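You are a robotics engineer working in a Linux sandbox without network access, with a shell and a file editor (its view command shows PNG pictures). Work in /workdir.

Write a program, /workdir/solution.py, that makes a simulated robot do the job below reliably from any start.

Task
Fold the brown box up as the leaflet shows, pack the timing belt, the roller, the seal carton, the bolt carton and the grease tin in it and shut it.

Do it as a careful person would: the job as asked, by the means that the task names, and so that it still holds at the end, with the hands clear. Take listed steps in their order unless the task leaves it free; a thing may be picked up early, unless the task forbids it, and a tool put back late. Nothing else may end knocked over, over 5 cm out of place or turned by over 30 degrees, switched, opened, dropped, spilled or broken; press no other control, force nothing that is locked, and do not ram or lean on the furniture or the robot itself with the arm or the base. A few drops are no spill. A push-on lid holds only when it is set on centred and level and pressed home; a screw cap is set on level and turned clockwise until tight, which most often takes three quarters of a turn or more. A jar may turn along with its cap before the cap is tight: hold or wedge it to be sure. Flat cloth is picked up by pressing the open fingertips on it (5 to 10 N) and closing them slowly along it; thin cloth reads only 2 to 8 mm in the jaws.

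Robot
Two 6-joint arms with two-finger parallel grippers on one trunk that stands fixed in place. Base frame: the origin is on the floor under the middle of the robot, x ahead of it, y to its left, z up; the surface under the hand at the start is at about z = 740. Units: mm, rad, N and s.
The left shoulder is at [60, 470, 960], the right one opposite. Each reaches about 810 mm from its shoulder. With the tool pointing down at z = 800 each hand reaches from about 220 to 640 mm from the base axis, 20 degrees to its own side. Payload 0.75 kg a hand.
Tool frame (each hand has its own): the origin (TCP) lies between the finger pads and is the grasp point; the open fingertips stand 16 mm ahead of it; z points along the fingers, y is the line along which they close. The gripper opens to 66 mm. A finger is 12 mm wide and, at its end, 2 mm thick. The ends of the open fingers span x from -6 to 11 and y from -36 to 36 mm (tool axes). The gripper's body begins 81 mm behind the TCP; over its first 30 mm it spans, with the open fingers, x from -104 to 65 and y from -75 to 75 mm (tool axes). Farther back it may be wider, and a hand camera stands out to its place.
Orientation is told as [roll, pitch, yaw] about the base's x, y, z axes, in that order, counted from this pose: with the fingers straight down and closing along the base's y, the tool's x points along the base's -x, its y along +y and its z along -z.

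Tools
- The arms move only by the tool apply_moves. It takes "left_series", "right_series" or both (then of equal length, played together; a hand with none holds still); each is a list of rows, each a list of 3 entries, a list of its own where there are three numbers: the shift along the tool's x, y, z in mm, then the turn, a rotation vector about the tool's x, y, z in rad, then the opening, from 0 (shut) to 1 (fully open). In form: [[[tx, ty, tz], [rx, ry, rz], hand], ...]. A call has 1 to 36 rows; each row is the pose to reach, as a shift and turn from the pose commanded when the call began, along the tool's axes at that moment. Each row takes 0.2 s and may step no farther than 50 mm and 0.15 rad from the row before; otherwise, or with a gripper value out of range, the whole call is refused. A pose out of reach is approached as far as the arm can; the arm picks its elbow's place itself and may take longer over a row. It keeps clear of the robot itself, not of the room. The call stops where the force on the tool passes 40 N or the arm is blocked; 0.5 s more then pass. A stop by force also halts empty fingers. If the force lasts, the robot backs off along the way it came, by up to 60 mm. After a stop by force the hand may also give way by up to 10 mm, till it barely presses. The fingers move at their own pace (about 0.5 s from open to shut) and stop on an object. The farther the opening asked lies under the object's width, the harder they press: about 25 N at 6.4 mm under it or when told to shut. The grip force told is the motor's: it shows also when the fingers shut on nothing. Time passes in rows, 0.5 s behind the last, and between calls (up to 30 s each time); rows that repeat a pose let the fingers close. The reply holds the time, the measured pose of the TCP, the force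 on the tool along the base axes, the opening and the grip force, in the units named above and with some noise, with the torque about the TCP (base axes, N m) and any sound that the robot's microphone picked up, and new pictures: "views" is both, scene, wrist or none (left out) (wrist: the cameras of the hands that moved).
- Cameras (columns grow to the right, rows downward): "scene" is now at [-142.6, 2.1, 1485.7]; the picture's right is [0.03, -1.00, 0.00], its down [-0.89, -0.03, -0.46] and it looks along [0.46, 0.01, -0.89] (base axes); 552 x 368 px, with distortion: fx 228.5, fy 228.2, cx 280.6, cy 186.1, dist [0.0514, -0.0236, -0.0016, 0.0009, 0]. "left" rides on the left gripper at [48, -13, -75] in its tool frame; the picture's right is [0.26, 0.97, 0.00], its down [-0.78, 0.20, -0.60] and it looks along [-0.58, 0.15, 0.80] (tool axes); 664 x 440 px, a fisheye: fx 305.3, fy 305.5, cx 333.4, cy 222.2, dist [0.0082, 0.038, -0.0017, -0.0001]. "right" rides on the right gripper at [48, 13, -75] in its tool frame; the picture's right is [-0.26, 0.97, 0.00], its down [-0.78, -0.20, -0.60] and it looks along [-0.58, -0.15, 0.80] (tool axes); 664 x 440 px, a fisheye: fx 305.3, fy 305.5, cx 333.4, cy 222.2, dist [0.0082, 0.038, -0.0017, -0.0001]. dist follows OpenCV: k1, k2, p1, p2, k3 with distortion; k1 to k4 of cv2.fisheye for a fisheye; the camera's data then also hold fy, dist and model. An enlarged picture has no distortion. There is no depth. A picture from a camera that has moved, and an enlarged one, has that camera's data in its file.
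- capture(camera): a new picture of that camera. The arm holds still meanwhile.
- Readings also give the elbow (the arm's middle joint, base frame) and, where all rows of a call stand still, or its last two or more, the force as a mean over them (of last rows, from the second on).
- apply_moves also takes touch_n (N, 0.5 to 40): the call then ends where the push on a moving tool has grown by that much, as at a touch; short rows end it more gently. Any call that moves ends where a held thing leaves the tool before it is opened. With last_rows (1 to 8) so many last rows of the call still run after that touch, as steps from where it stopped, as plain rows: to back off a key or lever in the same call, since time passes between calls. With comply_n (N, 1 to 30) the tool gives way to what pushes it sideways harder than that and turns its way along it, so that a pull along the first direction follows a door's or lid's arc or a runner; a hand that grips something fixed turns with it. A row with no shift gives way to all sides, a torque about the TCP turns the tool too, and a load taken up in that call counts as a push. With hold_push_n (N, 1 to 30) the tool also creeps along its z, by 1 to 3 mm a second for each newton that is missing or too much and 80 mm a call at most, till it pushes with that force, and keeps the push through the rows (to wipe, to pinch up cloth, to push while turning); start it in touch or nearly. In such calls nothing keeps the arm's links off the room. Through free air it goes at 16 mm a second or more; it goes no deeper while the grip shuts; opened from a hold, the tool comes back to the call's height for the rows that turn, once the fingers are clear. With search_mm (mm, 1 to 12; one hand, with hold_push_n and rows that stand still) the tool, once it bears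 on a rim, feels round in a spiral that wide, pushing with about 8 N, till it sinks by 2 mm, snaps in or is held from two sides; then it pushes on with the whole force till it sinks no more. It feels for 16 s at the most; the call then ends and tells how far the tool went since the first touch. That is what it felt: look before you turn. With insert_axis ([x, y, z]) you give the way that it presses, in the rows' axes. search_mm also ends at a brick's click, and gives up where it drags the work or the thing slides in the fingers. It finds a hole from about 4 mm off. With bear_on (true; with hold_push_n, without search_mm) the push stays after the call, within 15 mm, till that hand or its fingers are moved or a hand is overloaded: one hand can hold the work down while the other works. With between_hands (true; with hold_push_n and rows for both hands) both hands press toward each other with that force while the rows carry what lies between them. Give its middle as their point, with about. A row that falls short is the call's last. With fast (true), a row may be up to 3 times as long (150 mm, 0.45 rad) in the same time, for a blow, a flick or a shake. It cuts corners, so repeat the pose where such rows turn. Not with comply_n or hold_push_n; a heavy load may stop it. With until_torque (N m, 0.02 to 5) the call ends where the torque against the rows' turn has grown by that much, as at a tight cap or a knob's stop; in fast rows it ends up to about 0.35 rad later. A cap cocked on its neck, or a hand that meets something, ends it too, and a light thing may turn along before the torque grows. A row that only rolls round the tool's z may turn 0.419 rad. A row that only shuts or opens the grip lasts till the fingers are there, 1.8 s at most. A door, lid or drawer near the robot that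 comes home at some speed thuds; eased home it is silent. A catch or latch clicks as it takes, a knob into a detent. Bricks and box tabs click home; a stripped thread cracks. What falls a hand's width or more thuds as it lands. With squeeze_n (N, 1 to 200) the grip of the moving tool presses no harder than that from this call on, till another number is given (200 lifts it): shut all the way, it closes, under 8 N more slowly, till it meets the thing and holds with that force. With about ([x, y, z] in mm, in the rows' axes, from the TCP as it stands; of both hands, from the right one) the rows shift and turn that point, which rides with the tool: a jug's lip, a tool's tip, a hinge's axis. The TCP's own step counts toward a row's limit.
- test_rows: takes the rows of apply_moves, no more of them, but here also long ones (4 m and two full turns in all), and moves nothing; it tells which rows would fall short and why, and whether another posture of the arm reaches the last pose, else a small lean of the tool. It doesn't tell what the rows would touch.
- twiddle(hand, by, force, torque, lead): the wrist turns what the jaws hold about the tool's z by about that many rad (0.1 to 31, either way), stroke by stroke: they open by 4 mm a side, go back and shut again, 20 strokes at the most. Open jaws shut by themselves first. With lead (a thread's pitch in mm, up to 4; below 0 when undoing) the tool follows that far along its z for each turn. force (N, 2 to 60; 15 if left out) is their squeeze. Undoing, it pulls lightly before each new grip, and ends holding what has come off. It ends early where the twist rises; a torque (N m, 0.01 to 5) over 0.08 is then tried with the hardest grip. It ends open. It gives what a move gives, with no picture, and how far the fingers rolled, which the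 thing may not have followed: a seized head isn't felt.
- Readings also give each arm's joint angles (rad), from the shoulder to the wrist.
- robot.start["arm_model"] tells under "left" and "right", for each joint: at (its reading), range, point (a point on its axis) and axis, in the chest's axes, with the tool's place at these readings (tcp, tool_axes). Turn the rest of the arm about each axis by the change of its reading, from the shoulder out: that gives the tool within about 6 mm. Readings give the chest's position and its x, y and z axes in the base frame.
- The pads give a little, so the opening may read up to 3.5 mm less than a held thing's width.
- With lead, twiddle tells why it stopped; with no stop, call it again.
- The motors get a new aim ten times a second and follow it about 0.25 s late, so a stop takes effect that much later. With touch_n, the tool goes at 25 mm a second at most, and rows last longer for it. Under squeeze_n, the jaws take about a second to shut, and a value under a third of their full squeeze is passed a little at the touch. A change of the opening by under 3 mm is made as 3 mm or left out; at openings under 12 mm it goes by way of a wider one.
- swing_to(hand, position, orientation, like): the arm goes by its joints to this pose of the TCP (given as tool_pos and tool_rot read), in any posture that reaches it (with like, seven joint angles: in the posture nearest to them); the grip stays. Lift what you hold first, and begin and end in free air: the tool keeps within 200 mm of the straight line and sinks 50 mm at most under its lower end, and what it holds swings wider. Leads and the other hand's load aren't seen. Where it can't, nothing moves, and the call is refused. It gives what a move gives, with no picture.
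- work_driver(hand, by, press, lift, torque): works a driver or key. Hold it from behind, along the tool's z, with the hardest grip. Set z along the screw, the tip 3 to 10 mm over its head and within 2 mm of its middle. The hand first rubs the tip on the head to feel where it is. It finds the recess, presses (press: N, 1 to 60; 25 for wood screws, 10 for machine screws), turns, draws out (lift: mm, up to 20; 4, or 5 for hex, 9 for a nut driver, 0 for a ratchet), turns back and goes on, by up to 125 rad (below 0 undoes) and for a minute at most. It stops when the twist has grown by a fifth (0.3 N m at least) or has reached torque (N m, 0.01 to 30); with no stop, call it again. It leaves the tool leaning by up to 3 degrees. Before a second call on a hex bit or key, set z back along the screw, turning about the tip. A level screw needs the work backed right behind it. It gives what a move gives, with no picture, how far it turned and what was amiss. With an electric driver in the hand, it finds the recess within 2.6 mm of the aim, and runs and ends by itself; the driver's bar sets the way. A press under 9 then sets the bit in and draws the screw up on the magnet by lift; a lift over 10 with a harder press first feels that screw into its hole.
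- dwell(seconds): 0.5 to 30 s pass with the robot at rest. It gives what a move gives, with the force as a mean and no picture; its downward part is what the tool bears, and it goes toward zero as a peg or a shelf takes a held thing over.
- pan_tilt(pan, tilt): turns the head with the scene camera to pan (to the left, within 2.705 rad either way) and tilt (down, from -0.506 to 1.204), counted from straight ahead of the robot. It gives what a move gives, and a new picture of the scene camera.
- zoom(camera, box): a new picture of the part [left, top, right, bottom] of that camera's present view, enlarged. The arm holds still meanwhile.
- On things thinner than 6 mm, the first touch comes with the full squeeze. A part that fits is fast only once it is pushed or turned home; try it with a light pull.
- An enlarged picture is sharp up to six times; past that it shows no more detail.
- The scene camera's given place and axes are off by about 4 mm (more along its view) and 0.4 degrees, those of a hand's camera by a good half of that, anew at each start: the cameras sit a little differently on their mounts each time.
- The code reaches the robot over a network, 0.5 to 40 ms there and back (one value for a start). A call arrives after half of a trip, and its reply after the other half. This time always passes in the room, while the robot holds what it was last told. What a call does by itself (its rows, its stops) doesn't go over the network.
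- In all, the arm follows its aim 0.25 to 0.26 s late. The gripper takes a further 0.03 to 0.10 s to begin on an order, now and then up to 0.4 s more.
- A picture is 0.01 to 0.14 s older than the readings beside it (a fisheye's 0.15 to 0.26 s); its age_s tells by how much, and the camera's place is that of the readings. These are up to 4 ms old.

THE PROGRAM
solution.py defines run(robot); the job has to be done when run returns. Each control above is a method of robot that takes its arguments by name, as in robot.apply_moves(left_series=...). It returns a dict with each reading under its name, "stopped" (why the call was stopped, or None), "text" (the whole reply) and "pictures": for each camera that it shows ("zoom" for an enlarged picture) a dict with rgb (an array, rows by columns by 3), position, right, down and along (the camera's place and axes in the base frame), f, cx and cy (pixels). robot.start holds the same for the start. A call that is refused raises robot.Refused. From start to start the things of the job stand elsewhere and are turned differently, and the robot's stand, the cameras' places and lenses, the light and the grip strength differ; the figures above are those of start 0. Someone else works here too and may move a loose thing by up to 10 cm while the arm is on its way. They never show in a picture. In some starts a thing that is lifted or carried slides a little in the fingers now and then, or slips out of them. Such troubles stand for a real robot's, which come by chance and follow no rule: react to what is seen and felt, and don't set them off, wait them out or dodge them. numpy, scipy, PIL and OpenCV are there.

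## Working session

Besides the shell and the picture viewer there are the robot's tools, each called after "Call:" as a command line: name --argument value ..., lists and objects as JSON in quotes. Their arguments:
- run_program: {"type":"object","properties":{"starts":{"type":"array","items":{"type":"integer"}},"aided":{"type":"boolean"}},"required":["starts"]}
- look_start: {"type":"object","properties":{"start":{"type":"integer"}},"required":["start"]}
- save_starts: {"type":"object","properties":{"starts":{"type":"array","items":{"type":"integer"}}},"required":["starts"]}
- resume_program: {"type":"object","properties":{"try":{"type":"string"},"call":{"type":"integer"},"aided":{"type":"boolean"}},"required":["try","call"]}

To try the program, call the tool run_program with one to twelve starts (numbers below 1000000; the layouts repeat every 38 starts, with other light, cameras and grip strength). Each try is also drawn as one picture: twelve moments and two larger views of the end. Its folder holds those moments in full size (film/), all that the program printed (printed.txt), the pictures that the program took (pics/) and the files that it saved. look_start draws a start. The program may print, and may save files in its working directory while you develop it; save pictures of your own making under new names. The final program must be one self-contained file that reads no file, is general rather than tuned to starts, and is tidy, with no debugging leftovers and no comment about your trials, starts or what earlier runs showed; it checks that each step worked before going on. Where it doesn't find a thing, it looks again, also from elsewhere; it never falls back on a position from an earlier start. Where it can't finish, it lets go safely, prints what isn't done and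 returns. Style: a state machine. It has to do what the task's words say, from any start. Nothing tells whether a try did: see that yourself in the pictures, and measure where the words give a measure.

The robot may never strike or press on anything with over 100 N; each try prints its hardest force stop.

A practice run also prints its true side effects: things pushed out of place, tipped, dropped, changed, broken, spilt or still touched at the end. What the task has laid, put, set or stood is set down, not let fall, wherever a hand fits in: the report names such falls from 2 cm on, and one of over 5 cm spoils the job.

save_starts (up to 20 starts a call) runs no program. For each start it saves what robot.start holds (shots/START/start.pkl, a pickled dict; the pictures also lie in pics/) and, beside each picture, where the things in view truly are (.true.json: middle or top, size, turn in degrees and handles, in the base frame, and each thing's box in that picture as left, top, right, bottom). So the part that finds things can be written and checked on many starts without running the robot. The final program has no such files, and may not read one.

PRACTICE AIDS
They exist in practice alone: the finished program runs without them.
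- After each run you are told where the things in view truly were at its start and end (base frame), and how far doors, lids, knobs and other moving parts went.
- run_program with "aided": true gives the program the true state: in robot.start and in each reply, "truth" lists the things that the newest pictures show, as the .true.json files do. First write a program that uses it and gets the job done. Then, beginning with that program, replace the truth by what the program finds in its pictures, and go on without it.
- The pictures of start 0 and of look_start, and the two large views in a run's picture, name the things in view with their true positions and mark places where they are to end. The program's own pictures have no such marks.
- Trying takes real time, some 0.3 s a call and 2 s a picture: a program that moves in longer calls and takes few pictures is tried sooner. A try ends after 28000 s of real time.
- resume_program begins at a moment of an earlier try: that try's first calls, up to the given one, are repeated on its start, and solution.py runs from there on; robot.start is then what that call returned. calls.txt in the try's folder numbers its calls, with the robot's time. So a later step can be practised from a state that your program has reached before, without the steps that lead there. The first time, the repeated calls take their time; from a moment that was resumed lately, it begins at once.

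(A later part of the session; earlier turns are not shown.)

```bash
cd /workdir && grep -n "def \|^class " src/p5_skills.py src/p6_job.py src/p3_vision.py src/p2_arms.py src/p1_model.py
```

```text
src/p5_skills.py:3:class Hands:
src/p5_skills.py:6:    def __init__(self, body, bench):
src/p5_skills.py:10:    def easiest(self, arm, options, ways, liking=lambda option: 0):
src/p5_skills.py:19:    def approach(self, arm, way, finger=0, height=70):
src/p5_skills.py:26:    def lift_off(self, arm, height=80, opening=None):
src/p5_skills.py:32:    def park(self, *arms):
src/p5_skills.py:38:    def withdraw(self, arm):
src/p5_skills.py:51:    def hold(self, arm, spot, closing, lean, opening, force):
src/p5_skills.py:60:    def peer(self, arm, y, *loose, height=90):
src/p5_skills.py:64:        def ways(option):
src/p5_skills.py:68:        def near(option):
src/p5_skills.py:79:    def drag(self, goal):
src/p5_skills.py:84:            def way(pose, option):
src/p5_skills.py:100:        def pulls(presses):
src/p5_skills.py:104:        def slip(presses):
src/p5_skills.py:126:def sliding_pulls(box, motion, hands, presses):
src/p5_skills.py:142:class Folding(Hands):
src/p5_skills.py:145:    def finger_for(self, arm, ways):
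src/p5_skills.py:149:    def pinch(self, arm, flap, angle, vigour, inset=10, farthest=45):
src/p5_skills.py:154:        def edge(bend):
src/p5_skills.py:158:        def way(inner, tilt, width, under=0):
src/p5_skills.py:163:        def middle(way, inner):
src/p5_skills.py:192:    def sweep(self, arm, flap, start, top):
src/p5_skills.py:198:        def directions(angle):
src/p5_skills.py:202:        def way(inner, angle):
src/p5_skills.py:236:    def raise_flap(self, arm, flap, least, viewpoint, carried=()):
src/p5_skills.py:255:    def turn_ear(self, arm, side, row, start, top):
src/p5_skills.py:260:        def directions(angle):
src/p5_skills.py:264:        def way(angle, lean):
src/p5_skills.py:270:        def between_fingers(lean):
src/p5_skills.py:297:    def roll_front(self, arm, x):
src/p5_skills.py:302:        def way(angles, lean, opening, depth, force, forward):
src/p5_skills.py:321:    def shove_front(self, arm, x):
src/p5_skills.py:329:    def lock_front(self, arm, x, thumb):
src/p5_skills.py:333:        def way(y, z, opening, pull=0, press=0, rows=None):
src/p5_skills.py:355:    def seat_front(self):
src/p5_skills.py:369:    def spread(self, arm, side):
src/p5_skills.py:373:        def ways(closing):
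src/p5_skills.py:385:    def lift_lid(self, arm):
src/p5_skills.py:390:        def way(bend, opening=0):
src/p5_skills.py:401:    def peg(self, back, lid, along, lean, force=0):
src/p5_skills.py:409:    def swing_lid(self, arm, stages):
src/p5_skills.py:425:    def tuck_flap(self, arm, backstop):
src/p5_skills.py:429:        def on_flap(lid, flap, radius=28):
src/p5_skills.py:432:        def way(lid, front, forward=0, down=1):
src/p5_skills.py:448:        def gets_to(lid, front, forward=0, down=1):
src/p5_skills.py:492:def lid_point(back, lid, along, inside):
src/p5_skills.py:504:def intrudes(item, box, areas, margin=0):
src/p5_skills.py:509:class Carrying(Hands):
src/p5_skills.py:512:    def __init__(self, body, bench):
src/p5_skills.py:516:    def failed(self, way):
src/p5_skills.py:521:    def grasp(item, grip, opening=OPEN):
src/p5_skills.py:526:    def reach(self, arm, way):
src/p5_skills.py:529:    def rate(self, arm, item, grip, spare, things, margin):
src/p5_skills.py:538:    def plan(self, item, goals):
src/p5_skills.py:557:    def slot(self, item):
src/p5_skills.py:564:        def placed(shift):
src/p5_skills.py:567:        def room(shift):
src/p5_skills.py:575:    def either_way(goal):
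src/p5_skills.py:580:    def free_spot(self, item, boxes):
src/p5_skills.py:588:    def parking(self, item, boxes):
src/p5_skills.py:600:    def pick(self, arm, item, grip):
src/p5_skills.py:627:    def set_down(self, arm, goal, grip, height):
src/p5_skills.py:640:    def carry(self, item, arm, grip, goal):
src/p5_skills.py:655:    def tug_step(self, arm, item, boxes):
src/p5_skills.py:661:        def room(step):
src/p5_skills.py:664:        def merit(step):
src/p5_skills.py:678:    def tug(self, item, boxes):
src/p5_skills.py:692:        def ways(option):
src/p5_skills.py:698:        def liking(option):
src/p5_skills.py:717:    def locate(self, name):
src/p5_skills.py:734:    def put_aside(self, item, boxes):
src/p6_job.py:7:class Job(Folding, Carrying):
src/p6_job.py:10:    def __init__(self, robot):
src/p6_job.py:30:    def run(self):
src/p6_job.py:36:    def attempt(self, state):
src/p6_job.py:46:    def recover(self):
src/p6_job.py:61:    def survey(self):
src/p6_job.py:65:    def calibrate(self):
src/p6_job.py:90:    def bring(self, goal, low, high, areas=()):
src/p6_job.py:111:    def prepare(self, near=0, far=142, turn=0, farthest=406, landing=0):
src/p6_job.py:123:    def release(self, holder):
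src/p6_job.py:130:    def side_flap(end):
src/p6_job.py:133:    def side(self, end):
src/p6_job.py:144:    def ear(self, end, row):
src/p6_job.py:159:    def inner_wall(self):
src/p6_job.py:171:    def front_stands(self):
src/p6_job.py:178:    def front(self):
src/p6_job.py:203:    def wing(self, end):
src/p6_job.py:214:    def flap(self):
src/p6_job.py:223:    def centre(self):
src/p6_job.py:226:    def pack(self, name):
src/p6_job.py:246:    def opening(self):
src/p6_job.py:251:    def raise_lid(self):
src/p6_job.py:277:    def shut(self):
src/p6_job.py:297:def run(robot):
src/p3_vision.py:10:def tints(colours):
src/p3_vision.py:17:def is_card(light, warm, red):
src/p3_vision.py:21:def is_table(light, warm, red):
src/p3_vision.py:25:def is_paper(light, warm, red):
src/p3_vision.py:29:def is_metal(light, warm, red):
src/p3_vision.py:33:def is_black(light, warm, red):
src/p3_vision.py:37:def is_green(light, warm, red):
src/p3_vision.py:41:def is_red(light, warm, red):
src/p3_vision.py:45:def is_yellow(light, warm, red):
src/p3_vision.py:64:class View:
src/p3_vision.py:67:    def __init__(self, picture, errors, ground, arms, arm):
src/p3_vision.py:82:    def correct(self, errors):
src/p3_vision.py:89:    def pixels(self, points):
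src/p3_vision.py:100:    def flatten(self, points):
src/p3_vision.py:105:    def unhidden(self, shape, arms):
src/p3_vision.py:121:    def hide(self, corners):
src/p3_vision.py:126:    def confine(self, corners):
src/p3_vision.py:132:    def sample(self, pixels):
src/p3_vision.py:138:    def shows(self, ground):
src/p3_vision.py:144:    def table_colour(self, ground):
src/p3_vision.py:154:    def rim(self, box):
src/p3_vision.py:171:    def edges(self, box, reach):
src/p3_vision.py:193:def misfit(box, views, edges):
src/p3_vision.py:201:class Patch:
src/p3_vision.py:204:    def __init__(self, view, low, high, step, test):
src/p3_vision.py:213:    def vote(self):
src/p3_vision.py:216:    def cover(self, bodies, in_front=()):
src/p3_vision.py:223:    def score(self, bodies, in_front=()):
src/p3_vision.py:226:    def agreement(self, bodies, in_front=()):
src/p3_vision.py:233:    def blobs(self, smallest):
src/p3_vision.py:241:def box_patch(view, box, margin, step):
src/p3_vision.py:247:def search_box(view, box):
src/p3_vision.py:261:def fit_box(views, box, loose=(), bent=()):
src/p3_vision.py:265:    def score(trial):
src/p3_vision.py:282:    def varied(x):
src/p3_vision.py:293:def fit_cameras(views, box):
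src/p3_vision.py:298:    def apply(x):
src/p3_vision.py:316:def item_patch(view, low, high, step, mark, walls):
src/p3_vision.py:320:    def bridged(reach):
src/p3_vision.py:330:def fit_item(patch, name, stance, mark, middle):
src/p3_vision.py:335:    def placed(x):
src/p3_vision.py:338:    def coloured(x):
src/p3_vision.py:341:    def score(x):
src/p3_vision.py:350:def sightings(view, name, low, high, screen, stance, walls, least):
src/p3_vision.py:378:def rim_sightings(view, name, low, high):
src/p3_vision.py:384:    def placed(x):
src/p3_vision.py:387:    def sickle(x):
src/p3_vision.py:390:    def score(x):
src/p3_vision.py:403:def find_leaflet(view):
src/p2_arms.py:28:def fingertip(opening, finger=0):
src/p2_arms.py:33:class Arm:
src/p2_arms.py:36:    def __init__(self, body, name):
src/p2_arms.py:47:    def forward(self, q):
src/p2_arms.py:56:    def inverse(self, place, axes):
src/p2_arms.py:67:    def solve(self, way, finger=0):
src/p2_arms.py:71:    def jacobian(self, q):
src/p2_arms.py:80:    def spheres(self, q=None, opening=None):
src/p2_arms.py:92:    def other(self):
src/p2_arms.py:96:    def width(self):
src/p2_arms.py:100:    def force(self):
src/p2_arms.py:104:    def axes(self):
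src/p2_arms.py:107:    def reading(self):
src/p2_arms.py:112:    def joints(self):
src/p2_arms.py:119:    def tip(self, finger=0):
src/p2_arms.py:123:    def miss(self):
src/p2_arms.py:127:    def set_offsets(self, offsets):
src/p2_arms.py:133:    def aim(self, q, lag, wrench=np.zeros(6)):
src/p2_arms.py:138:    def line(self, ways, finger=0, step=25, turn=0.1):
src/p2_arms.py:161:    def clearance(self, q, opening, solids):
src/p2_arms.py:165:    def ease(self, ways, solids, finger=0, room=20):
src/p2_arms.py:176:    def between(self, a, b, fine=1):
src/p2_arms.py:180:    def route(self, goal, opening, solids, margin):
src/p2_arms.py:185:        def free(a, b, spare=0):
src/p2_arms.py:212:    def lowered(self, path, free, random):
src/p2_arms.py:216:        def risk(a, q, b):
src/p2_arms.py:233:    def move(self, *ways, finger=0, step=25, turn=0.1, **options):
src/p2_arms.py:237:    def shift(self, by, opening=None, push=ZERO, rows=None, **options):
src/p2_arms.py:242:    def anchor(self):
src/p2_arms.py:252:    def travel(self, way, solids, finger=0, margin=15):
src/p2_arms.py:266:    def wait(self, seconds, **options):
src/p2_arms.py:269:    def descend(self, way, levels, finger=0):
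src/p2_arms.py:280:    def bear(self, way, force, finger=0):
src/p2_arms.py:289:class Body:
src/p2_arms.py:292:    def __init__(self, robot):
src/p2_arms.py:296:    def play(self, plans, **options):
src/p2_arms.py:318:    def fill(arm, rows):
src/p2_arms.py:330:    def halted(self, moving):
src/p1_model.py:21:class Trouble(Exception):
src/p1_model.py:27:def unit(v):
src/p1_model.py:31:def rotation(vector):
src/p1_model.py:35:def rotation_vector(matrix):
src/p1_model.py:39:def roll(a):
src/p1_model.py:44:def pitch(a):
src/p1_model.py:49:def yaw(a):
src/p1_model.py:54:def heading(degrees):
src/p1_model.py:58:def tool_axes(closing, lean=ZERO):
src/p1_model.py:64:def grid(low, high, step):
src/p1_model.py:70:def hull(points):
src/p1_model.py:75:def outward(polygon):
src/p1_model.py:80:def outside(polygon, points):
src/p1_model.py:86:def gap(a, b):
src/p1_model.py:94:def block(low, high, axes=np.eye(3), origin=ZERO):
src/p1_model.py:99:def estimate(residuals, spread, tolerance, start):
src/p1_model.py:110:def climb(score, start, steps):
src/p1_model.py:123:class Solids:
src/p1_model.py:126:    def __init__(self, solids):
src/p1_model.py:129:    def distance(self, spheres):
src/p1_model.py:135:def sphere_gap(a, b):
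src/p1_model.py:150:def make_panels():
src/p1_model.py:154:    def add(name, parent, hinge, away, outline):
src/p1_model.py:158:    def across(*half):
src/p1_model.py:169:        def mirrored(*outline):
src/p1_model.py:189:def spring_back(angle):
src/p1_model.py:194:def spring(angle, farthest=0.0):
src/p1_model.py:199:class Box:
src/p1_model.py:202:    def __init__(self, x, y, turn, angles=None):
src/p1_model.py:207:    def axes(self):
src/p1_model.py:211:    def origin(self):
src/p1_model.py:214:    def at(self, *point):
src/p1_model.py:217:    def local(self, point):
src/p1_model.py:220:    def tool(self, closing, lean=ZERO):
src/p1_model.py:223:    def changed(self, by=ZERO, angles=()):
src/p1_model.py:226:    def frames(self):
src/p1_model.py:236:    def corners(self):
src/p1_model.py:239:    def solids(self):
src/p1_model.py:257:def prism(shape, length, width, bottom, top):
src/p1_model.py:266:class Item:
src/p1_model.py:269:    def __init__(self, name, foot, turn=0.0, stance=UPRIGHT):
src/p1_model.py:275:    def tipped(self):
src/p1_model.py:278:    def moved(self, step):
src/p1_model.py:281:    def at(self, points):
src/p1_model.py:286:    def corners(self, margin=0):
src/p1_model.py:290:    def outline(self, margin=0):
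src/p1_model.py:294:    def solid(self):
src/p1_model.py:298:    def spheres(self):
```

```bash
cd /workdir && sed -n 1,58p src/p5_skills.py && sed -n 497,742p src/p5_skills.py
```

```text
# ------------------------------------------------------------------------------------------- using the hands

class Hands:
    """Moves that every step needs."""

    def __init__(self, body, bench):
        self.body, self.bench = body, bench
        self.left, self.right = body.arms

    def easiest(self, arm, options, ways, liking=lambda option: 0):
        """The option whose ways the arm takes with the most room to spare."""
        solids = self.bench.solids()
        ease, option = max(((arm.ease(ways(option), solids) + liking(option), option) for option in options),
                           key=lambda entry: entry[0])
        if ease < -0.5:
            raise Trouble(f'the {arm.name} hand cannot get to its work')
        return option

    def approach(self, arm, way, finger=0, height=70):
        """Go to a pose from straight above."""
        above = Way(np.r_[way.tip[:2], max(way.tip[2], TABLE + height)], way.axes, way.opening)
        arm.travel(above, self.bench.solids(box=True), finger)
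        if way.tip[2] < above.tip[2]:
            arm.move(way, finger=finger)

    def lift_off(self, arm, height=80, opening=None):
        """Stop pushing, then rise."""
        tip, opening = arm.tip(), arm.row.opening if opening is None else opening
        arm.move(Way(tip, arm.axes, opening), Way(np.r_[tip[:2], max(tip[2], TABLE + height)], arm.axes, opening),
                 squeeze_n=200)

    def park(self, *arms):
        for arm in arms or self.body.arms:
            rest = Way(np.array([280, -arm.sign * 500, 1020]), FINGERS_DOWN, OPEN)
            if np.linalg.norm(arm.tip() - rest.tip) > 30:
                arm.travel(rest, self.bench.solids(box=self.bench.box is not None))

    def withdraw(self, arm):
        """Let go of whatever the hand touches and back it out of the work."""
        opening = min(OPEN, arm.width + 12) if arm.width > 1.5 else 0
        arm.load = arm.load[:0]
        tip, back = arm.tip(), -arm.axes[:, 2]
        arm.row = arm.row._replace(opening=opening)
        for way_out in back / max(back[2], 0.5), UP:
            clear = tip + way_out * max(20, TABLE + 90 - tip[2])
            ways = [Way(tip, arm.axes, opening, rows=3), Way(clear, arm.axes, opening)]
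            if all(arm.solve(way) is not None for way in ways):
                return arm.move(*ways, squeeze_n=200)
        arm.wait(0.6, squeeze_n=200)

    def hold(self, arm, spot, closing, lean, opening, force):
        """Pin the blank to the table with both fingertips at this spot, the wrist leaning along Y."""
        box = self.bench.box
        way = Way(box.at(*spot, 4 + 5 * abs(np.sin(np.radians(lean)))), box.tool(closing, lean * EY), opening)
        self.approach(arm, way._replace(tip=way.tip + 10 * UP))
        arm.bear(way, force)
        if arm.tip()[2] > way.tip[2] + 8:
            raise Trouble(f'the {arm.name} hand came down on something')
# How an item is held: the angle between the closing line and the item's length, and the lean about that line.
Grip = namedtuple('Grip', 'across lean')
# What folding needs free, as corners in the box frame: the blank with room for fingers, and for the front roll.
ELBOW_ROOM = (((-178, -215), (178, 330)), ((-110, 0), (110, 385)), ((0, -350), (90, 0)))
BLANK = (((-155, -150), (155, 310)), ((-105, -200), (105, 358)))


def intrudes(item, box, areas, margin=0):
    flat = np.array([box.local(np.r_[point, TABLE])[:2] for point in (*item.outline(), item.foot[:2])])
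    return any(((flat + margin > low) & (flat - margin < high)).all(1).any() for low, high in areas)


class Carrying(Hands):
    """Picking the items up and setting them down."""

    def __init__(self, body, bench):
        super().__init__(body, bench)
        self.misses = []     # the hand's axes in the grips and tugs that have failed in a row

    def failed(self, way):
        """How many of the failed tries were made with the hand turned about this way."""
        return sum(np.trace(way.axes.T @ axes) > 2.6 for axes in self.misses)

    @staticmethod
    def grasp(item, grip, opening=OPEN):
        closing = np.r_[heading(np.degrees(item.turn) + grip.across), 0]
        axes = rotation(closing * np.radians(grip.lean)) @ tool_axes(closing)
        return Way(item.foot + 14 * UP - 4 * axes[:, 2] / axes[2, 2], axes, opening)

    def reach(self, arm, way):
        return arm.ease([way._replace(tip=way.tip + 80 * UP), way], Solids(self.bench.furniture))

    def rate(self, arm, item, grip, spare, things, margin):
        """How well the arm gets at an item with this grip, opened this much wider: 1 is with ease, 0 only just."""
        way = self.grasp(item, grip, item.size[1] + spare)
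        ease = self.reach(arm, way)
        if ease > 0:
            hand = arm.spheres(arm.solve(way), way.opening)
            ease += min(0, *(things.distance(hand + (0, 0, z, 0)) - margin for z in (0, 40, 80))) / 6
        return ease

    def plan(self, item, goals):
        """The best arm, grip and goal for taking an item to one of these goals, and their rating.

        A grip that has failed twice is marked down, so that the hand looks at the item and takes it from another side.
        """
        bench, best = self.bench, (0, None, None, None)
        walls = Solids(bench.box.solids()[1:])
        things = Solids([*bench.box.solids()[1:], *(other.solid() for other in bench.items.values() if other is not item)])
        ways_across = () if item.tipped else range(90, 450, {'round': 30, 'square': 90}.get(item.kind.shape, 180))
        for arm, across, lean in product(self.body.arms, ways_across, (0, 10, -10, 20, -20, 30, -30, 40, -40)):
            grip = Grip(across, lean)
            cost = 0.005 * abs(lean) + 0.3 * max(0, self.failed(self.grasp(item, grip)) - 1)
            rating = self.rate(arm, item, grip, 14, things, 2 - 5 * bench.in_box(item)) if 1 - cost > best[0] else 0
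            for rank, goal in goals(grip) if rating - cost > best[0] else ():
                both = min(rating, self.rate(arm, goal, grip, 8, walls, -2)) - cost - rank
                if both > best[0]:
                    best = both, arm, grip, goal
        return best

    def slot(self, item):
        """The item at its place in the box, or a little off it where other items crowd it."""
        box, kind = self.bench.box, item.kind
        turn = box.place[2] + np.pi / 2 * kind.closing[0]
        others = [other.outline() for other in self.bench.contents() if other is not item]
        fingers = np.array([(1, 1), (-1, 1), (-1, -1), (1, -1)]) * (8, kind.size[1] / 2 + 14) @ yaw(turn)[:2, :2].T

        def placed(shift):
            return Item(item.name, box.at(*np.add(kind.slot, shift), CARD), turn)

        def room(shift):
            there = placed(shift)
            return (min([7, self.bench.wall_gap(there) - 5] + [gap(there.outline(), other) for other in others])
                    + min([0] + [gap(fingers + there.foot[:2], other) for other in others]) - 0.3 * np.hypot(*shift))

        return placed(max(product(range(-10, 11, 2), repeat=2), key=room))

    @staticmethod
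    def either_way(goal):
        """A goal turned so that the fingers close across it, whichever way the item is held."""
        return lambda grip: [(0, Item(goal.name, goal.foot, goal.turn + np.radians(way - grip.across)))
                             for way in (90, 270)]

    def free_spot(self, item, boxes):
        """Whether an item would stand on bare table there, clear of other items and of the box at all these places."""
        return (self.bench.on_table(item)
                and all(Solids([other.solid()]).distance(item.spheres()) > 35
                        for other in self.bench.items.values() if other.name != item.name)
                and not any(intrudes(item, box, BLANK, 12) for box in boxes)
                and not intrudes(item, boxes[-1], ELBOW_ROOM, 25))

    def parking(self, item, boxes):
        """The item at a few free places on its own side of the table, the handy ones first."""
        side = np.sign(item.foot[1] - boxes[-1].place[1])
        handy = (item.foot + 2 * np.array([400, side * 430, TABLE])) / 3
        feet = grid((260, 150 if side > 0 else -620), (700, 620 if side > 0 else -150), 20).reshape(-1, 3)
        spots = []
        for foot in sorted(feet, key=lambda foot: np.linalg.norm(foot - handy)):
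            if len(spots) < 12 and all(np.linalg.norm(foot - spot.foot) > 50 for spot in spots):
                turned = (Item(item.name, foot, turn) for turn in np.radians((0, 90, 180, 270)))
                spots += [spot for spot in turned if self.free_spot(spot, boxes)]
        return lambda grip: [(np.linalg.norm(spot.foot - handy) / 1000, spot) for spot in spots]

    def pick(self, arm, item, grip):
        """Look at the item once more from close by, take it and lift it. Returns where it was."""
        bench, way = self.bench, self.grasp(item, grip)
        arm.travel(way._replace(tip=way.tip + 75 * unit(UP - way.axes[:, 2])), bench.solids(box=True))
        found = bench.spot(bench.wrist(arm), [item.name], item.foot[:2] - 110, item.foot[:2] + 110, keen=True)
        seen, period = bench.items[item.name], {'round': 1e-3, 'square': np.pi / 2}.get(item.kind.shape, np.pi)
        if not seen.tipped:
            seen.turn += period * round((item.turn - seen.turn) / period)
            if not found or np.linalg.norm(seen.foot - item.foot) > 15 or abs(seen.turn - item.turn) > 0.2:
                doubted, bench.doubted = bench.doubted, item.foot
                if np.linalg.norm(doubted - item.foot) > 6:
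                    raise Trouble(f'the {item.name} is not where it was')
                seen = bench.items[item.name] = item     # the head has seen it at this place twice
        way = self.grasp(seen, grip, item.size[1] + 14)
        if seen.tipped or self.reach(arm, way) < -1:
            self.park()
            self.tug(seen, [bench.box])
            raise Trouble(f'the {item.name} ' + ('had tipped over' if seen.tipped else 'lay out of reach'))
        way = arm.descend(way, (45, 30, 18, 6))
        arm.move(way, way._replace(opening=0, rows=4), squeeze_n=200)
        if not -7 < arm.width - item.size[1] < 4:
            raise Trouble(f'the {item.name} is not in the fingers')
        place, axes = arm.forward(arm.row.joints)[:2]
        arm.load = np.c_[(seen.spheres()[:, :3] - place) @ axes, seen.spheres()[:, 3]]
        del bench.items[item.name]
        return seen

    def set_down(self, arm, goal, grip, height):
        """Carry the held item to its goal, lower it till it bears and let go."""
        way = self.grasp(goal, grip, 0)
        arm.travel(way._replace(tip=way.tip + height * UP), self.bench.solids(box=True), margin=min(15, height / 2))
        if not -7 < arm.width - goal.size[1] < 6:
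            arm.load = arm.load[:0]
            raise Trouble(f'the {goal.name} slipped out of the fingers')
        way = arm.descend(way, np.arange(height - 10, 3, -14))
        arm.move(way._replace(push=-3 * UP, rows=4))
        self.bench.items[goal.name], arm.load = goal, arm.load[:0]
        way = way._replace(opening=min(OPEN, arm.width + 9))
        arm.move(way._replace(rows=4), way._replace(tip=way.tip + 75 * UP))

    def carry(self, item, arm, grip, goal):
        """Take an item to its goal; if that fails with the item still held, put it back."""
        self.misses.append(self.grasp(item, grip).axes)
        source = self.pick(arm, item, grip)
        height = 72 if self.bench.in_box(source) or self.bench.in_box(goal) else 44
        try:
            arm.shift(height * UP)
            self.set_down(arm, goal, grip, height)
        except Trouble:
            if len(arm.load) and arm.width > item.size[1] - 7:
                arm.shift(max(0, TABLE + 90 - arm.tip()[2]) * UP)
                self.set_down(arm, source, grip, height)
            raise
        self.misses.clear()

    def tug_step(self, arm, item, boxes):
        """A short straight way for an item toward open table within easy reach."""
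        bench = self.bench
        others = [other.solid() for other in bench.items.values() if other is not item]
        things = Solids([*bench.furniture, *bench.box.solids(), *others])

        def room(step):
            return things.distance(item.moved(step + 8 * UP).spheres())

        def merit(step):
            there = item.moved(step)
            return (200 * bench.on_table(there) + 60 * self.free_spot(there, boxes) + 2 * min(room(step), 30)
                    - abs(np.linalg.norm((there.foot - arm.shoulder)[:2]) - 430))

        sideways = np.degrees(item.turn) + np.array([90, 270])
        ways = product(sideways, [45]) if item.tipped else product(range(0, 360, 15), (25, 50, 90))
        steps = [length * np.r_[heading(way), 0] for way, length in ways]
        steps = [step for step in steps if (item.foot + step)[0] > max(bench.edge, 225) + 25
                 and all(room(share * step) > min(0, room(ZERO)) - 1 - 8 * item.tipped for share in (0.15, 0.4, 0.7, 1))]
        if not steps:
            raise Trouble(f'the {item.name} cannot be reached')
        return max(steps, key=merit)

    def tug(self, item, boxes):
        """Draw an item that can't be gripped to a better place: hooked from behind, or else by its top.

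        Drawn sideways by its top, an item that stands on its edge lies down.
        """
        bench, arm = self.bench, self.left if item.foot[1] > boxes[-1].place[1] else self.right
        step, opening = self.tug_step(arm, item, boxes), 0 if item.tipped else 20
        margins = (Solids(bench.box.solids()), 6), (Solids(OWN_BODY), 25)     # what a hook keeps clear of
        inward = unit((arm.shoulder - item.foot) * (1, 1, 0))
        behind = unit(step) * (22 + 1 / np.abs(2 * unit(step) @ yaw(item.turn) / item.size).max())
        hands = [(sign * np.cross(UP, toward), lean, toward) for toward in (yaw(swing) @ inward for swing in (0, -0.6, 0.6))
                 for sign in (1, -1) for lean in (0, 20, 35, 43, 50)]
        hands += [(sign * axis, 0, inward) for sign in (1, -1) for axis in bench.box.axes.T[:2]]

        def ways(option):
            (closing, lean, toward), hooked = option
            tip = item.foot + (item.size[2] + 5 * np.sin(np.radians(lean))) * UP - hooked * (behind + 13 * UP)
            start = Way(tip, tool_axes(closing, lean * toward), opening)
            return [start, start._replace(tip=tip + step + 10 * hooked * unit(step))]

        def liking(option):
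            (_, lean, toward), hooked = option
            poses = [arm.spheres(q, opening) for q in map(arm.solve, ways(option)) if q is not None]
            crowding = min([0] + [things.distance(pose) - room * hooked for pose in poses for things, room in margins]) / 3
            spent = 0.4 * (self.failed(ways(option)[0]) + hooked * len(self.misses))
            return hooked - 0.005 * lean + toward @ inward - 1 + crowding - spent

        del bench.items[item.name]
        option = self.easiest(arm, product(hands, [0] if item.tipped else [1, 0]), ways, liking)
        (start, end), hooked = ways(option), option[1]
        self.misses.append(start.axes)
        self.approach(arm, start._replace(tip=start.tip + 45 * UP))
        bias, press = arm.descend(start, (38, 22 if hooked else 10)).tip - start.tip, 6 * (hooked - 1) * UP
        arm.move(start._replace(tip=start.tip + bias, push=press),
                 end._replace(tip=end.tip + bias, push=2 * unit(step) + press), step=6)
        self.lift_off(arm)
        bench.items[item.name] = item.moved(step)
        self.misses.clear()

    def locate(self, name):
        """Find an item afresh: from the head, else with the hands' cameras from several places."""
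        bench = self.bench
        if not bench.find_items([name], keen=True):
            return bench.items[name]
        for arm, (x, y) in product(self.body.arms, ((330, 400), (520, 400), (330, 200), (500, 200), (380, 60), (450, 60))):
            way = Way(np.array([x, -arm.sign * y, TABLE + 170]), tool_axes(EY, -20 * EX), OPEN)
            way = way._replace(axes=tool_axes(-EY, 5 * EX)) if x < 400 else way
            if arm.ease([way], bench.solids(box=True)) > 0.3:
                arm.travel(way, bench.solids(box=True))
                found = bench.spot(bench.wrist(arm), [name], keen=True)
                self.park(arm)
                if found:
                    return bench.items[name]
        bench.items.pop(name, None)
        raise Trouble(f'the {name} cannot be found')

    def put_aside(self, item, boxes):
        rating, *how = self.plan(item, self.parking(item, boxes))
        if rating > 0.1:
            self.carry(item, *how)
        else:
            self.tug(item, boxes)
        self.park()
```

```bash
cd /workdir && sed -n 243,302p src/p1_model.py && sed -n 308,415p src/p3_vision.py && sed -n 1,60p src/p6_job.py && sed -n 222,298p src/p6_job.py
```

```text
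# size: length, width, height; slot: its place in the box; closing: the box axis along which it is held there
Kind = namedtuple('Kind', 'size shape slot closing')
KINDS = {
    'timing belt': Kind((137, 43, 26), 'oval', (-52, 7), EX),
    'roller': Kind((50, 50, 27), 'round', (63, -29), EY),
    'seal carton': Kind((50, 50, 22), 'square', (4, 38), EY),
    'bolt carton': Kind((62, 36, 24), 'oblong', (3, -31), EX),
    'grease tin': Kind((44, 44, 24), 'round', (62, 38), EY),
}
UPRIGHT, ON_SIDE, ON_END, ON_LID = range(4)
STANCES = np.eye(3), roll(np.pi / 2), roll(np.pi / 2) @ yaw(np.pi / 2), roll(np.pi)


def prism(shape, length, width, bottom, top):
    if shape in ('square', 'oblong'):
        flat = np.array([(1, 1), (-1, 1), (-1, -1), (1, -1)]) * (length / 2, width / 2)
    else:
        flat = heading(np.arange(7.5, 360, 15)).T * width / 2
        flat[:, 0] += np.sign(flat[:, 0]) * (length - width) / 2
    return np.array([(x, y, z) for z in (bottom, top) for x, y in flat])


class Item:
    """A part to be packed: the middle of its underside, the yaw of its length, and how it stands."""

    def __init__(self, name, foot, turn=0.0, stance=UPRIGHT):
        self.name, self.kind = name, KINDS[name]
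        self.foot, self.turn, self.stance = np.array(foot, float), turn, stance
        self.size = np.abs(STANCES[stance] @ self.kind.size)

    @property
    def tipped(self):
        return self.stance in (ON_SIDE, ON_END)

    def moved(self, step):
        return Item(self.name, self.foot + step, self.turn, self.stance)

    def at(self, points):
        """Where points of the item are, given as they lie when it stands upright at the origin."""
        middle = self.foot + self.size[2] / 2 * UP
        return middle + (points - self.kind.size[2] / 2 * UP) @ (yaw(self.turn) @ STANCES[self.stance]).T

    def corners(self, margin=0):
        length, width, height = self.kind.size
        return self.at(prism(self.kind.shape, length + 2 * margin, width + 2 * margin, 0, height))

    def outline(self, margin=0):
        flat = np.unique(self.corners(margin)[:, :2].round(2), axis=0)
        return flat[hull(flat)]

    def solid(self):
        length, width, height = self.size
        return block((-length / 2, -width / 2, 0), (length / 2, width / 2, height), yaw(self.turn), self.foot)

    def spheres(self):
        length, width, height = self.size
        return np.array([np.r_[self.foot + yaw(self.turn) @ (x, y, height / 2), 15]
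                         for x in np.linspace(12 - length / 2, length / 2 - 12, 2 + int(length / 60))
                         for y in (12 - width / 2, width / 2 - 12)])
    box, errors = apply(change)
    for name in errors:
        good = sum((abs(misfit(box, [view], [e])) < 1.5).sum() for view, e in zip(views, edges) if view.name == name)
        if good < (100 if name == 'scene' else 400):
            raise Trouble(f'the {name} camera\'s pictures of the blank do not fit together')
    return box, errors


def item_patch(view, low, high, step, mark, walls):
    """Where an item's colour is, or may be behind `walls`; a band's colour counts only between two parts of that."""
    patch = Patch(view, low, high, step, mark.test)

    def bridged(reach):
        far_off = cv2.distanceTransform(np.uint8(~patch.marked), cv2.DIST_L2, 5) > reach / step
        return cv2.distanceTransform(np.uint8(~far_off), cv2.DIST_L2, 5) > reach / step

    if mark.label:
        patch.marked |= bridged(3) | bridged(55) & Patch(view, low, high, step, mark.label).marked
    patch.known &= patch.marked | (patch.cover(walls) == 0)
    return patch


def fit_item(patch, name, stance, mark, middle):
    """The item, standing this way, that best fits the colour round `middle`; the shares in common and in view."""
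    view, turning = patch.view, stance == ON_SIDE or KINDS[name].shape != 'round'
    facing = np.arctan2(*(view.place[:2] - middle)[::-1]) * turning

    def placed(x):
        return Item(name, (x[0], x[1], TABLE), x[2], stance)

    def coloured(x):
        return placed(x).at(mark.corners)

    def score(x):
        return patch.score([coloured(x)])

    starts = [np.r_[2 * middle - view.flatten(coloured((*middle, turn))).mean(0), turn]
              for turn in facing + np.radians(np.arange(0, 180 if turning else 1, 6))]
    x = climb(score, max(starts, key=score), (2, 2, 0.04 * turning))
    return placed(x), *patch.agreement([coloured(x)])


def sightings(view, name, low, high, screen, stance, walls, least):
    """Places in a part of the table where an item may be standing this way, each with how well it fits.

    Pictures on the `screen` don't count. The `walls` may hide the item, but the `least` share of it must show.
    """
    if stance == ON_END and KINDS[name].shape != 'oblong':
        return
    mark, shadow = {UPRIGHT: MARKS, ON_LID: BARE_MARKS}.get(stance, TIPPED_MARKS)[name], view.flatten(screen)
    wide = item_patch(view, np.subtract(low, 60), np.add(high, 60), 2, mark, ())
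    area, reach = np.sort(np.ptp(mark.corners, axis=0))[1:].prod(), 0.9 * KINDS[name].size[0] + 15
    for blob in wide.blobs(0.25 * area):
        points = wide.ground[blob][:, :2]
        if len(points) > area or outside(shadow[hull(shadow)], points).max() < 6:
            continue
        middle = points.mean(0)
        patch = item_patch(view, middle - reach, middle + reach, 1, mark, walls)
        shape = max(patch.blobs(0), key=np.sum, default=None)
        if shape is None or (shape & patch.marked).sum() < 0.55 * (shape & patch.known).sum():
            continue
        patch.marked, patch.known = shape, patch.known | shape
        patch.votes = patch.vote()
        item, common, in_view = fit_item(patch, name, stance, mark, middle)
        top = grid(item.foot - 15, item.foot + 15, 2) + item.size[2] * UP
        labelled = not mark.label or mark.label(*tints(view.sample(view.pixels(top))[0])).mean() > 0.3
        if common > 0.72 and in_view > least and labelled and np.all((item.foot[:2] > low) & (item.foot[:2] < high)):
            yield common, item


def rim_sightings(view, name, low, high):
    """Places where an item may be lying on its lid, which then shows as a sickle of colour under its bare body."""
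    lid, width = MARKS[name], KINDS[name].size[1] - 1
    body = prism('round', width, width, 0, lid.corners[:, 2].min())
    wide = Patch(view, np.subtract(low, 30), np.add(high, 30), 2, lid.test)

    def placed(x):
        return Item(name, (*x, TABLE), stance=ON_LID)

    def sickle(x):
        return [placed(x).at(lid.corners)], [placed(x).at(body)]

    def score(x):
        return patch.score(*sickle(x))

    for blob in wide.blobs(100):
        middle = wide.ground[blob].mean(0)[:2]
        patch = Patch(view, middle - 60, middle + 60, 1, lid.test)
        starts = middle + np.outer(range(0, 24, 2), unit(middle - view.place[:2]))
        x = climb(score, max(starts, key=score), (2, 2))
        common, in_view = patch.agreement(*sickle(x))
        if common > 0.45 and in_view > 0.5 and np.all((x > low) & (x < high)):
            yield common, placed(x)


def find_leaflet(view):
    """The leaflet's foot line: its x and the y of its middle."""
    patch = Patch(view, (400, -450), (800, 450), 2, is_paper)
    patch.marked = cv2.morphologyEx(np.uint8(patch.marked), cv2.MORPH_OPEN, np.ones((3, 3))) > 0
    blob = max(patch.blobs(20000), key=np.sum, default=None)
    if blob is None:
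        raise Trouble('the leaflet is not in view')
    points = patch.ground[blob]
    foot = np.percentile(points[:, 0], 1) - 2
    ends = points[abs(points[:, 0] - foot - 20) < 4, 1]
    return np.array([foot, (ends.min() + ends.max()) / 2])


# ------------------------------------------------------------------------------------------- the job

LOCKED = (*FRONT, 'far side', 'near side', 'far front ear', 'near front ear')
TRIES = 9


class Job(Folding, Carrying):
    """The state machine. A state that works leads to the next; one that fails leads by 'recover' back to itself."""

    def __init__(self, robot):
        body = Body(robot)
        super().__init__(body, Bench(body))
        self.states = {
            'survey the table': self.survey,
            'calibrate the arms': self.calibrate,
            **{f'raise the {end} side': partial(self.side, end) for end in ('far', 'near')},
            **{f'fold the {end} {row} ear in': partial(self.ear, end, row)
               for end in ('near', 'far') for row in ('back', 'front')},
            'bend the inner wall': self.inner_wall,
            'lock the front wall': self.front,
            **{f'raise the {end} wing': partial(self.wing, end) for end in ('far', 'near')},
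            'raise the flap': self.flap,
            'slide the box between the hands': self.centre,
            'raise the lid': self.raise_lid,
            **{f'pack the {name}': partial(self.pack, name) for name in KINDS},
            'shut the box': self.shut,
        }
        self.todo, self.failures = list(self.states), Counter()

    def run(self):
        state = self.todo[0]
        while state != 'end':
            state = self.recover() if state == 'recover' else self.attempt(state)
        print('Not done: ' + ', '.join(self.todo) + '.' if self.todo else 'The box is folded, packed and shut.')

    def attempt(self, state):
        try:
            self.states[state]()
        except Exception as trouble:
            print(f'Failed to {state}: {trouble}.')
            self.failures[state] += 1
            return 'recover'
        self.todo.remove(state)
        return self.todo[0] if self.todo else 'end'

    def recover(self):
        """Take the hands out of the work; then try again, or give up."""
        for _ in range(3):
            try:
                for arm in sorted(self.body.arms, key=lambda arm: -arm.tip()[2]):
                    if arm.tip()[2] < TABLE + 240:
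                        self.withdraw(arm)
                self.park()
                break
            except Exception as trouble:
                print(f'Failed to clear the hands: {trouble}.')
        return self.todo[0] if self.failures[self.todo[0]] < TRIES else 'end'

    # ---- getting ready


    def centre(self):
        self.bring((371, -15, 0), (365, -35, -0.07), (388, 5, 0.07))

    def pack(self, name):
        """Set an item down at its place in the box. One that has fallen in is taken up again, if that can be done."""
        bench, set_down = self.bench, False
        for attempt in range(7):
            self.park()
            bench.look()
            item = self.locate(name)
            goal, inside = self.slot(item), bench.in_box(item) and not item.tipped
            if inside and set_down and np.linalg.norm(item.foot[:2] - goal.foot[:2]) < 9 and bench.wall_gap(item) > 5:
                return
            rating, *how = self.plan(item, self.either_way(goal))
            if inside and (set_down and rating < 0.1 or attempt + self.failures[f'pack the {name}'] > 4):
                return
            if rating > 0.1:
                self.carry(item, *how)
                set_down = True
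            else:
                self.put_aside(item, [bench.box])
        raise Trouble(f'the {name} does not get into the box')

    def opening(self):
        """Measure how far the lid has come round, from 0 (flat on the table) to 180 degrees (shut)."""
        self.bench.look(*BACK)
        return sum(map(self.bench.box.angles.get, BACK))

    def raise_lid(self):
        """Bring the back wall upright, with the lid on it. Let go, it springs half of the way back."""
        self.park()
        self.opening()
        self.hold(self.right, (0, -10), EX, -24, 30, 26)
        for _ in range(3):
            if self.opening() > 12:
                break
            self.peer(self.left, 115)
            for side in SIDES.values():
                self.turn_ear(self.left, side, 1, 72, 104)
            self.peer(self.left, 280, 'near wing')
            self.lift_lid(self.left)
            self.bench.expect(back_wall=12, lid=12)
            self.park(self.left)
        else:
            raise Trouble('the lid does not stay up')
        self.swing_lid(self.left, LID_UP)
        self.left.move(self.peg(70, 8, 140, 48), self.peg(40, 0, 150, 48), self.peg(28, 0, 190, 48), step=15)
        self.bench.expect(back_wall=48, lid=6)
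        self.release(self.right)
        self.park()
        self.opening()
        if self.bench.box.angles['back wall'] < 20:
            raise Trouble('the back wall did not come up')

    def shut(self):
        bench = self.bench
        self.park()
        self.opening()
        if bench.box.angles['lid'] < 40:
            bench.expect(flap=min(54, bench.box.angles['flap']))
            for side in SIDES.values():
                self.spread(self.right, side)
                bench.look()
            self.park()
        self.swing_lid(self.left, LID_OVER)
        bench.look('lid')
        self.tuck_flap(self.right, self.left)
        self.park()
        self.right.wait(5)
        bench.look('lid', 'flap')
        if bench.agreement < 0.93 or sum(map(bench.box.angles.get, BACK)) < 175 or bench.box.angles['flap'] < 42:
            raise Trouble('the lid does not stay shut')


def run(robot):
    Job(robot).run()
```

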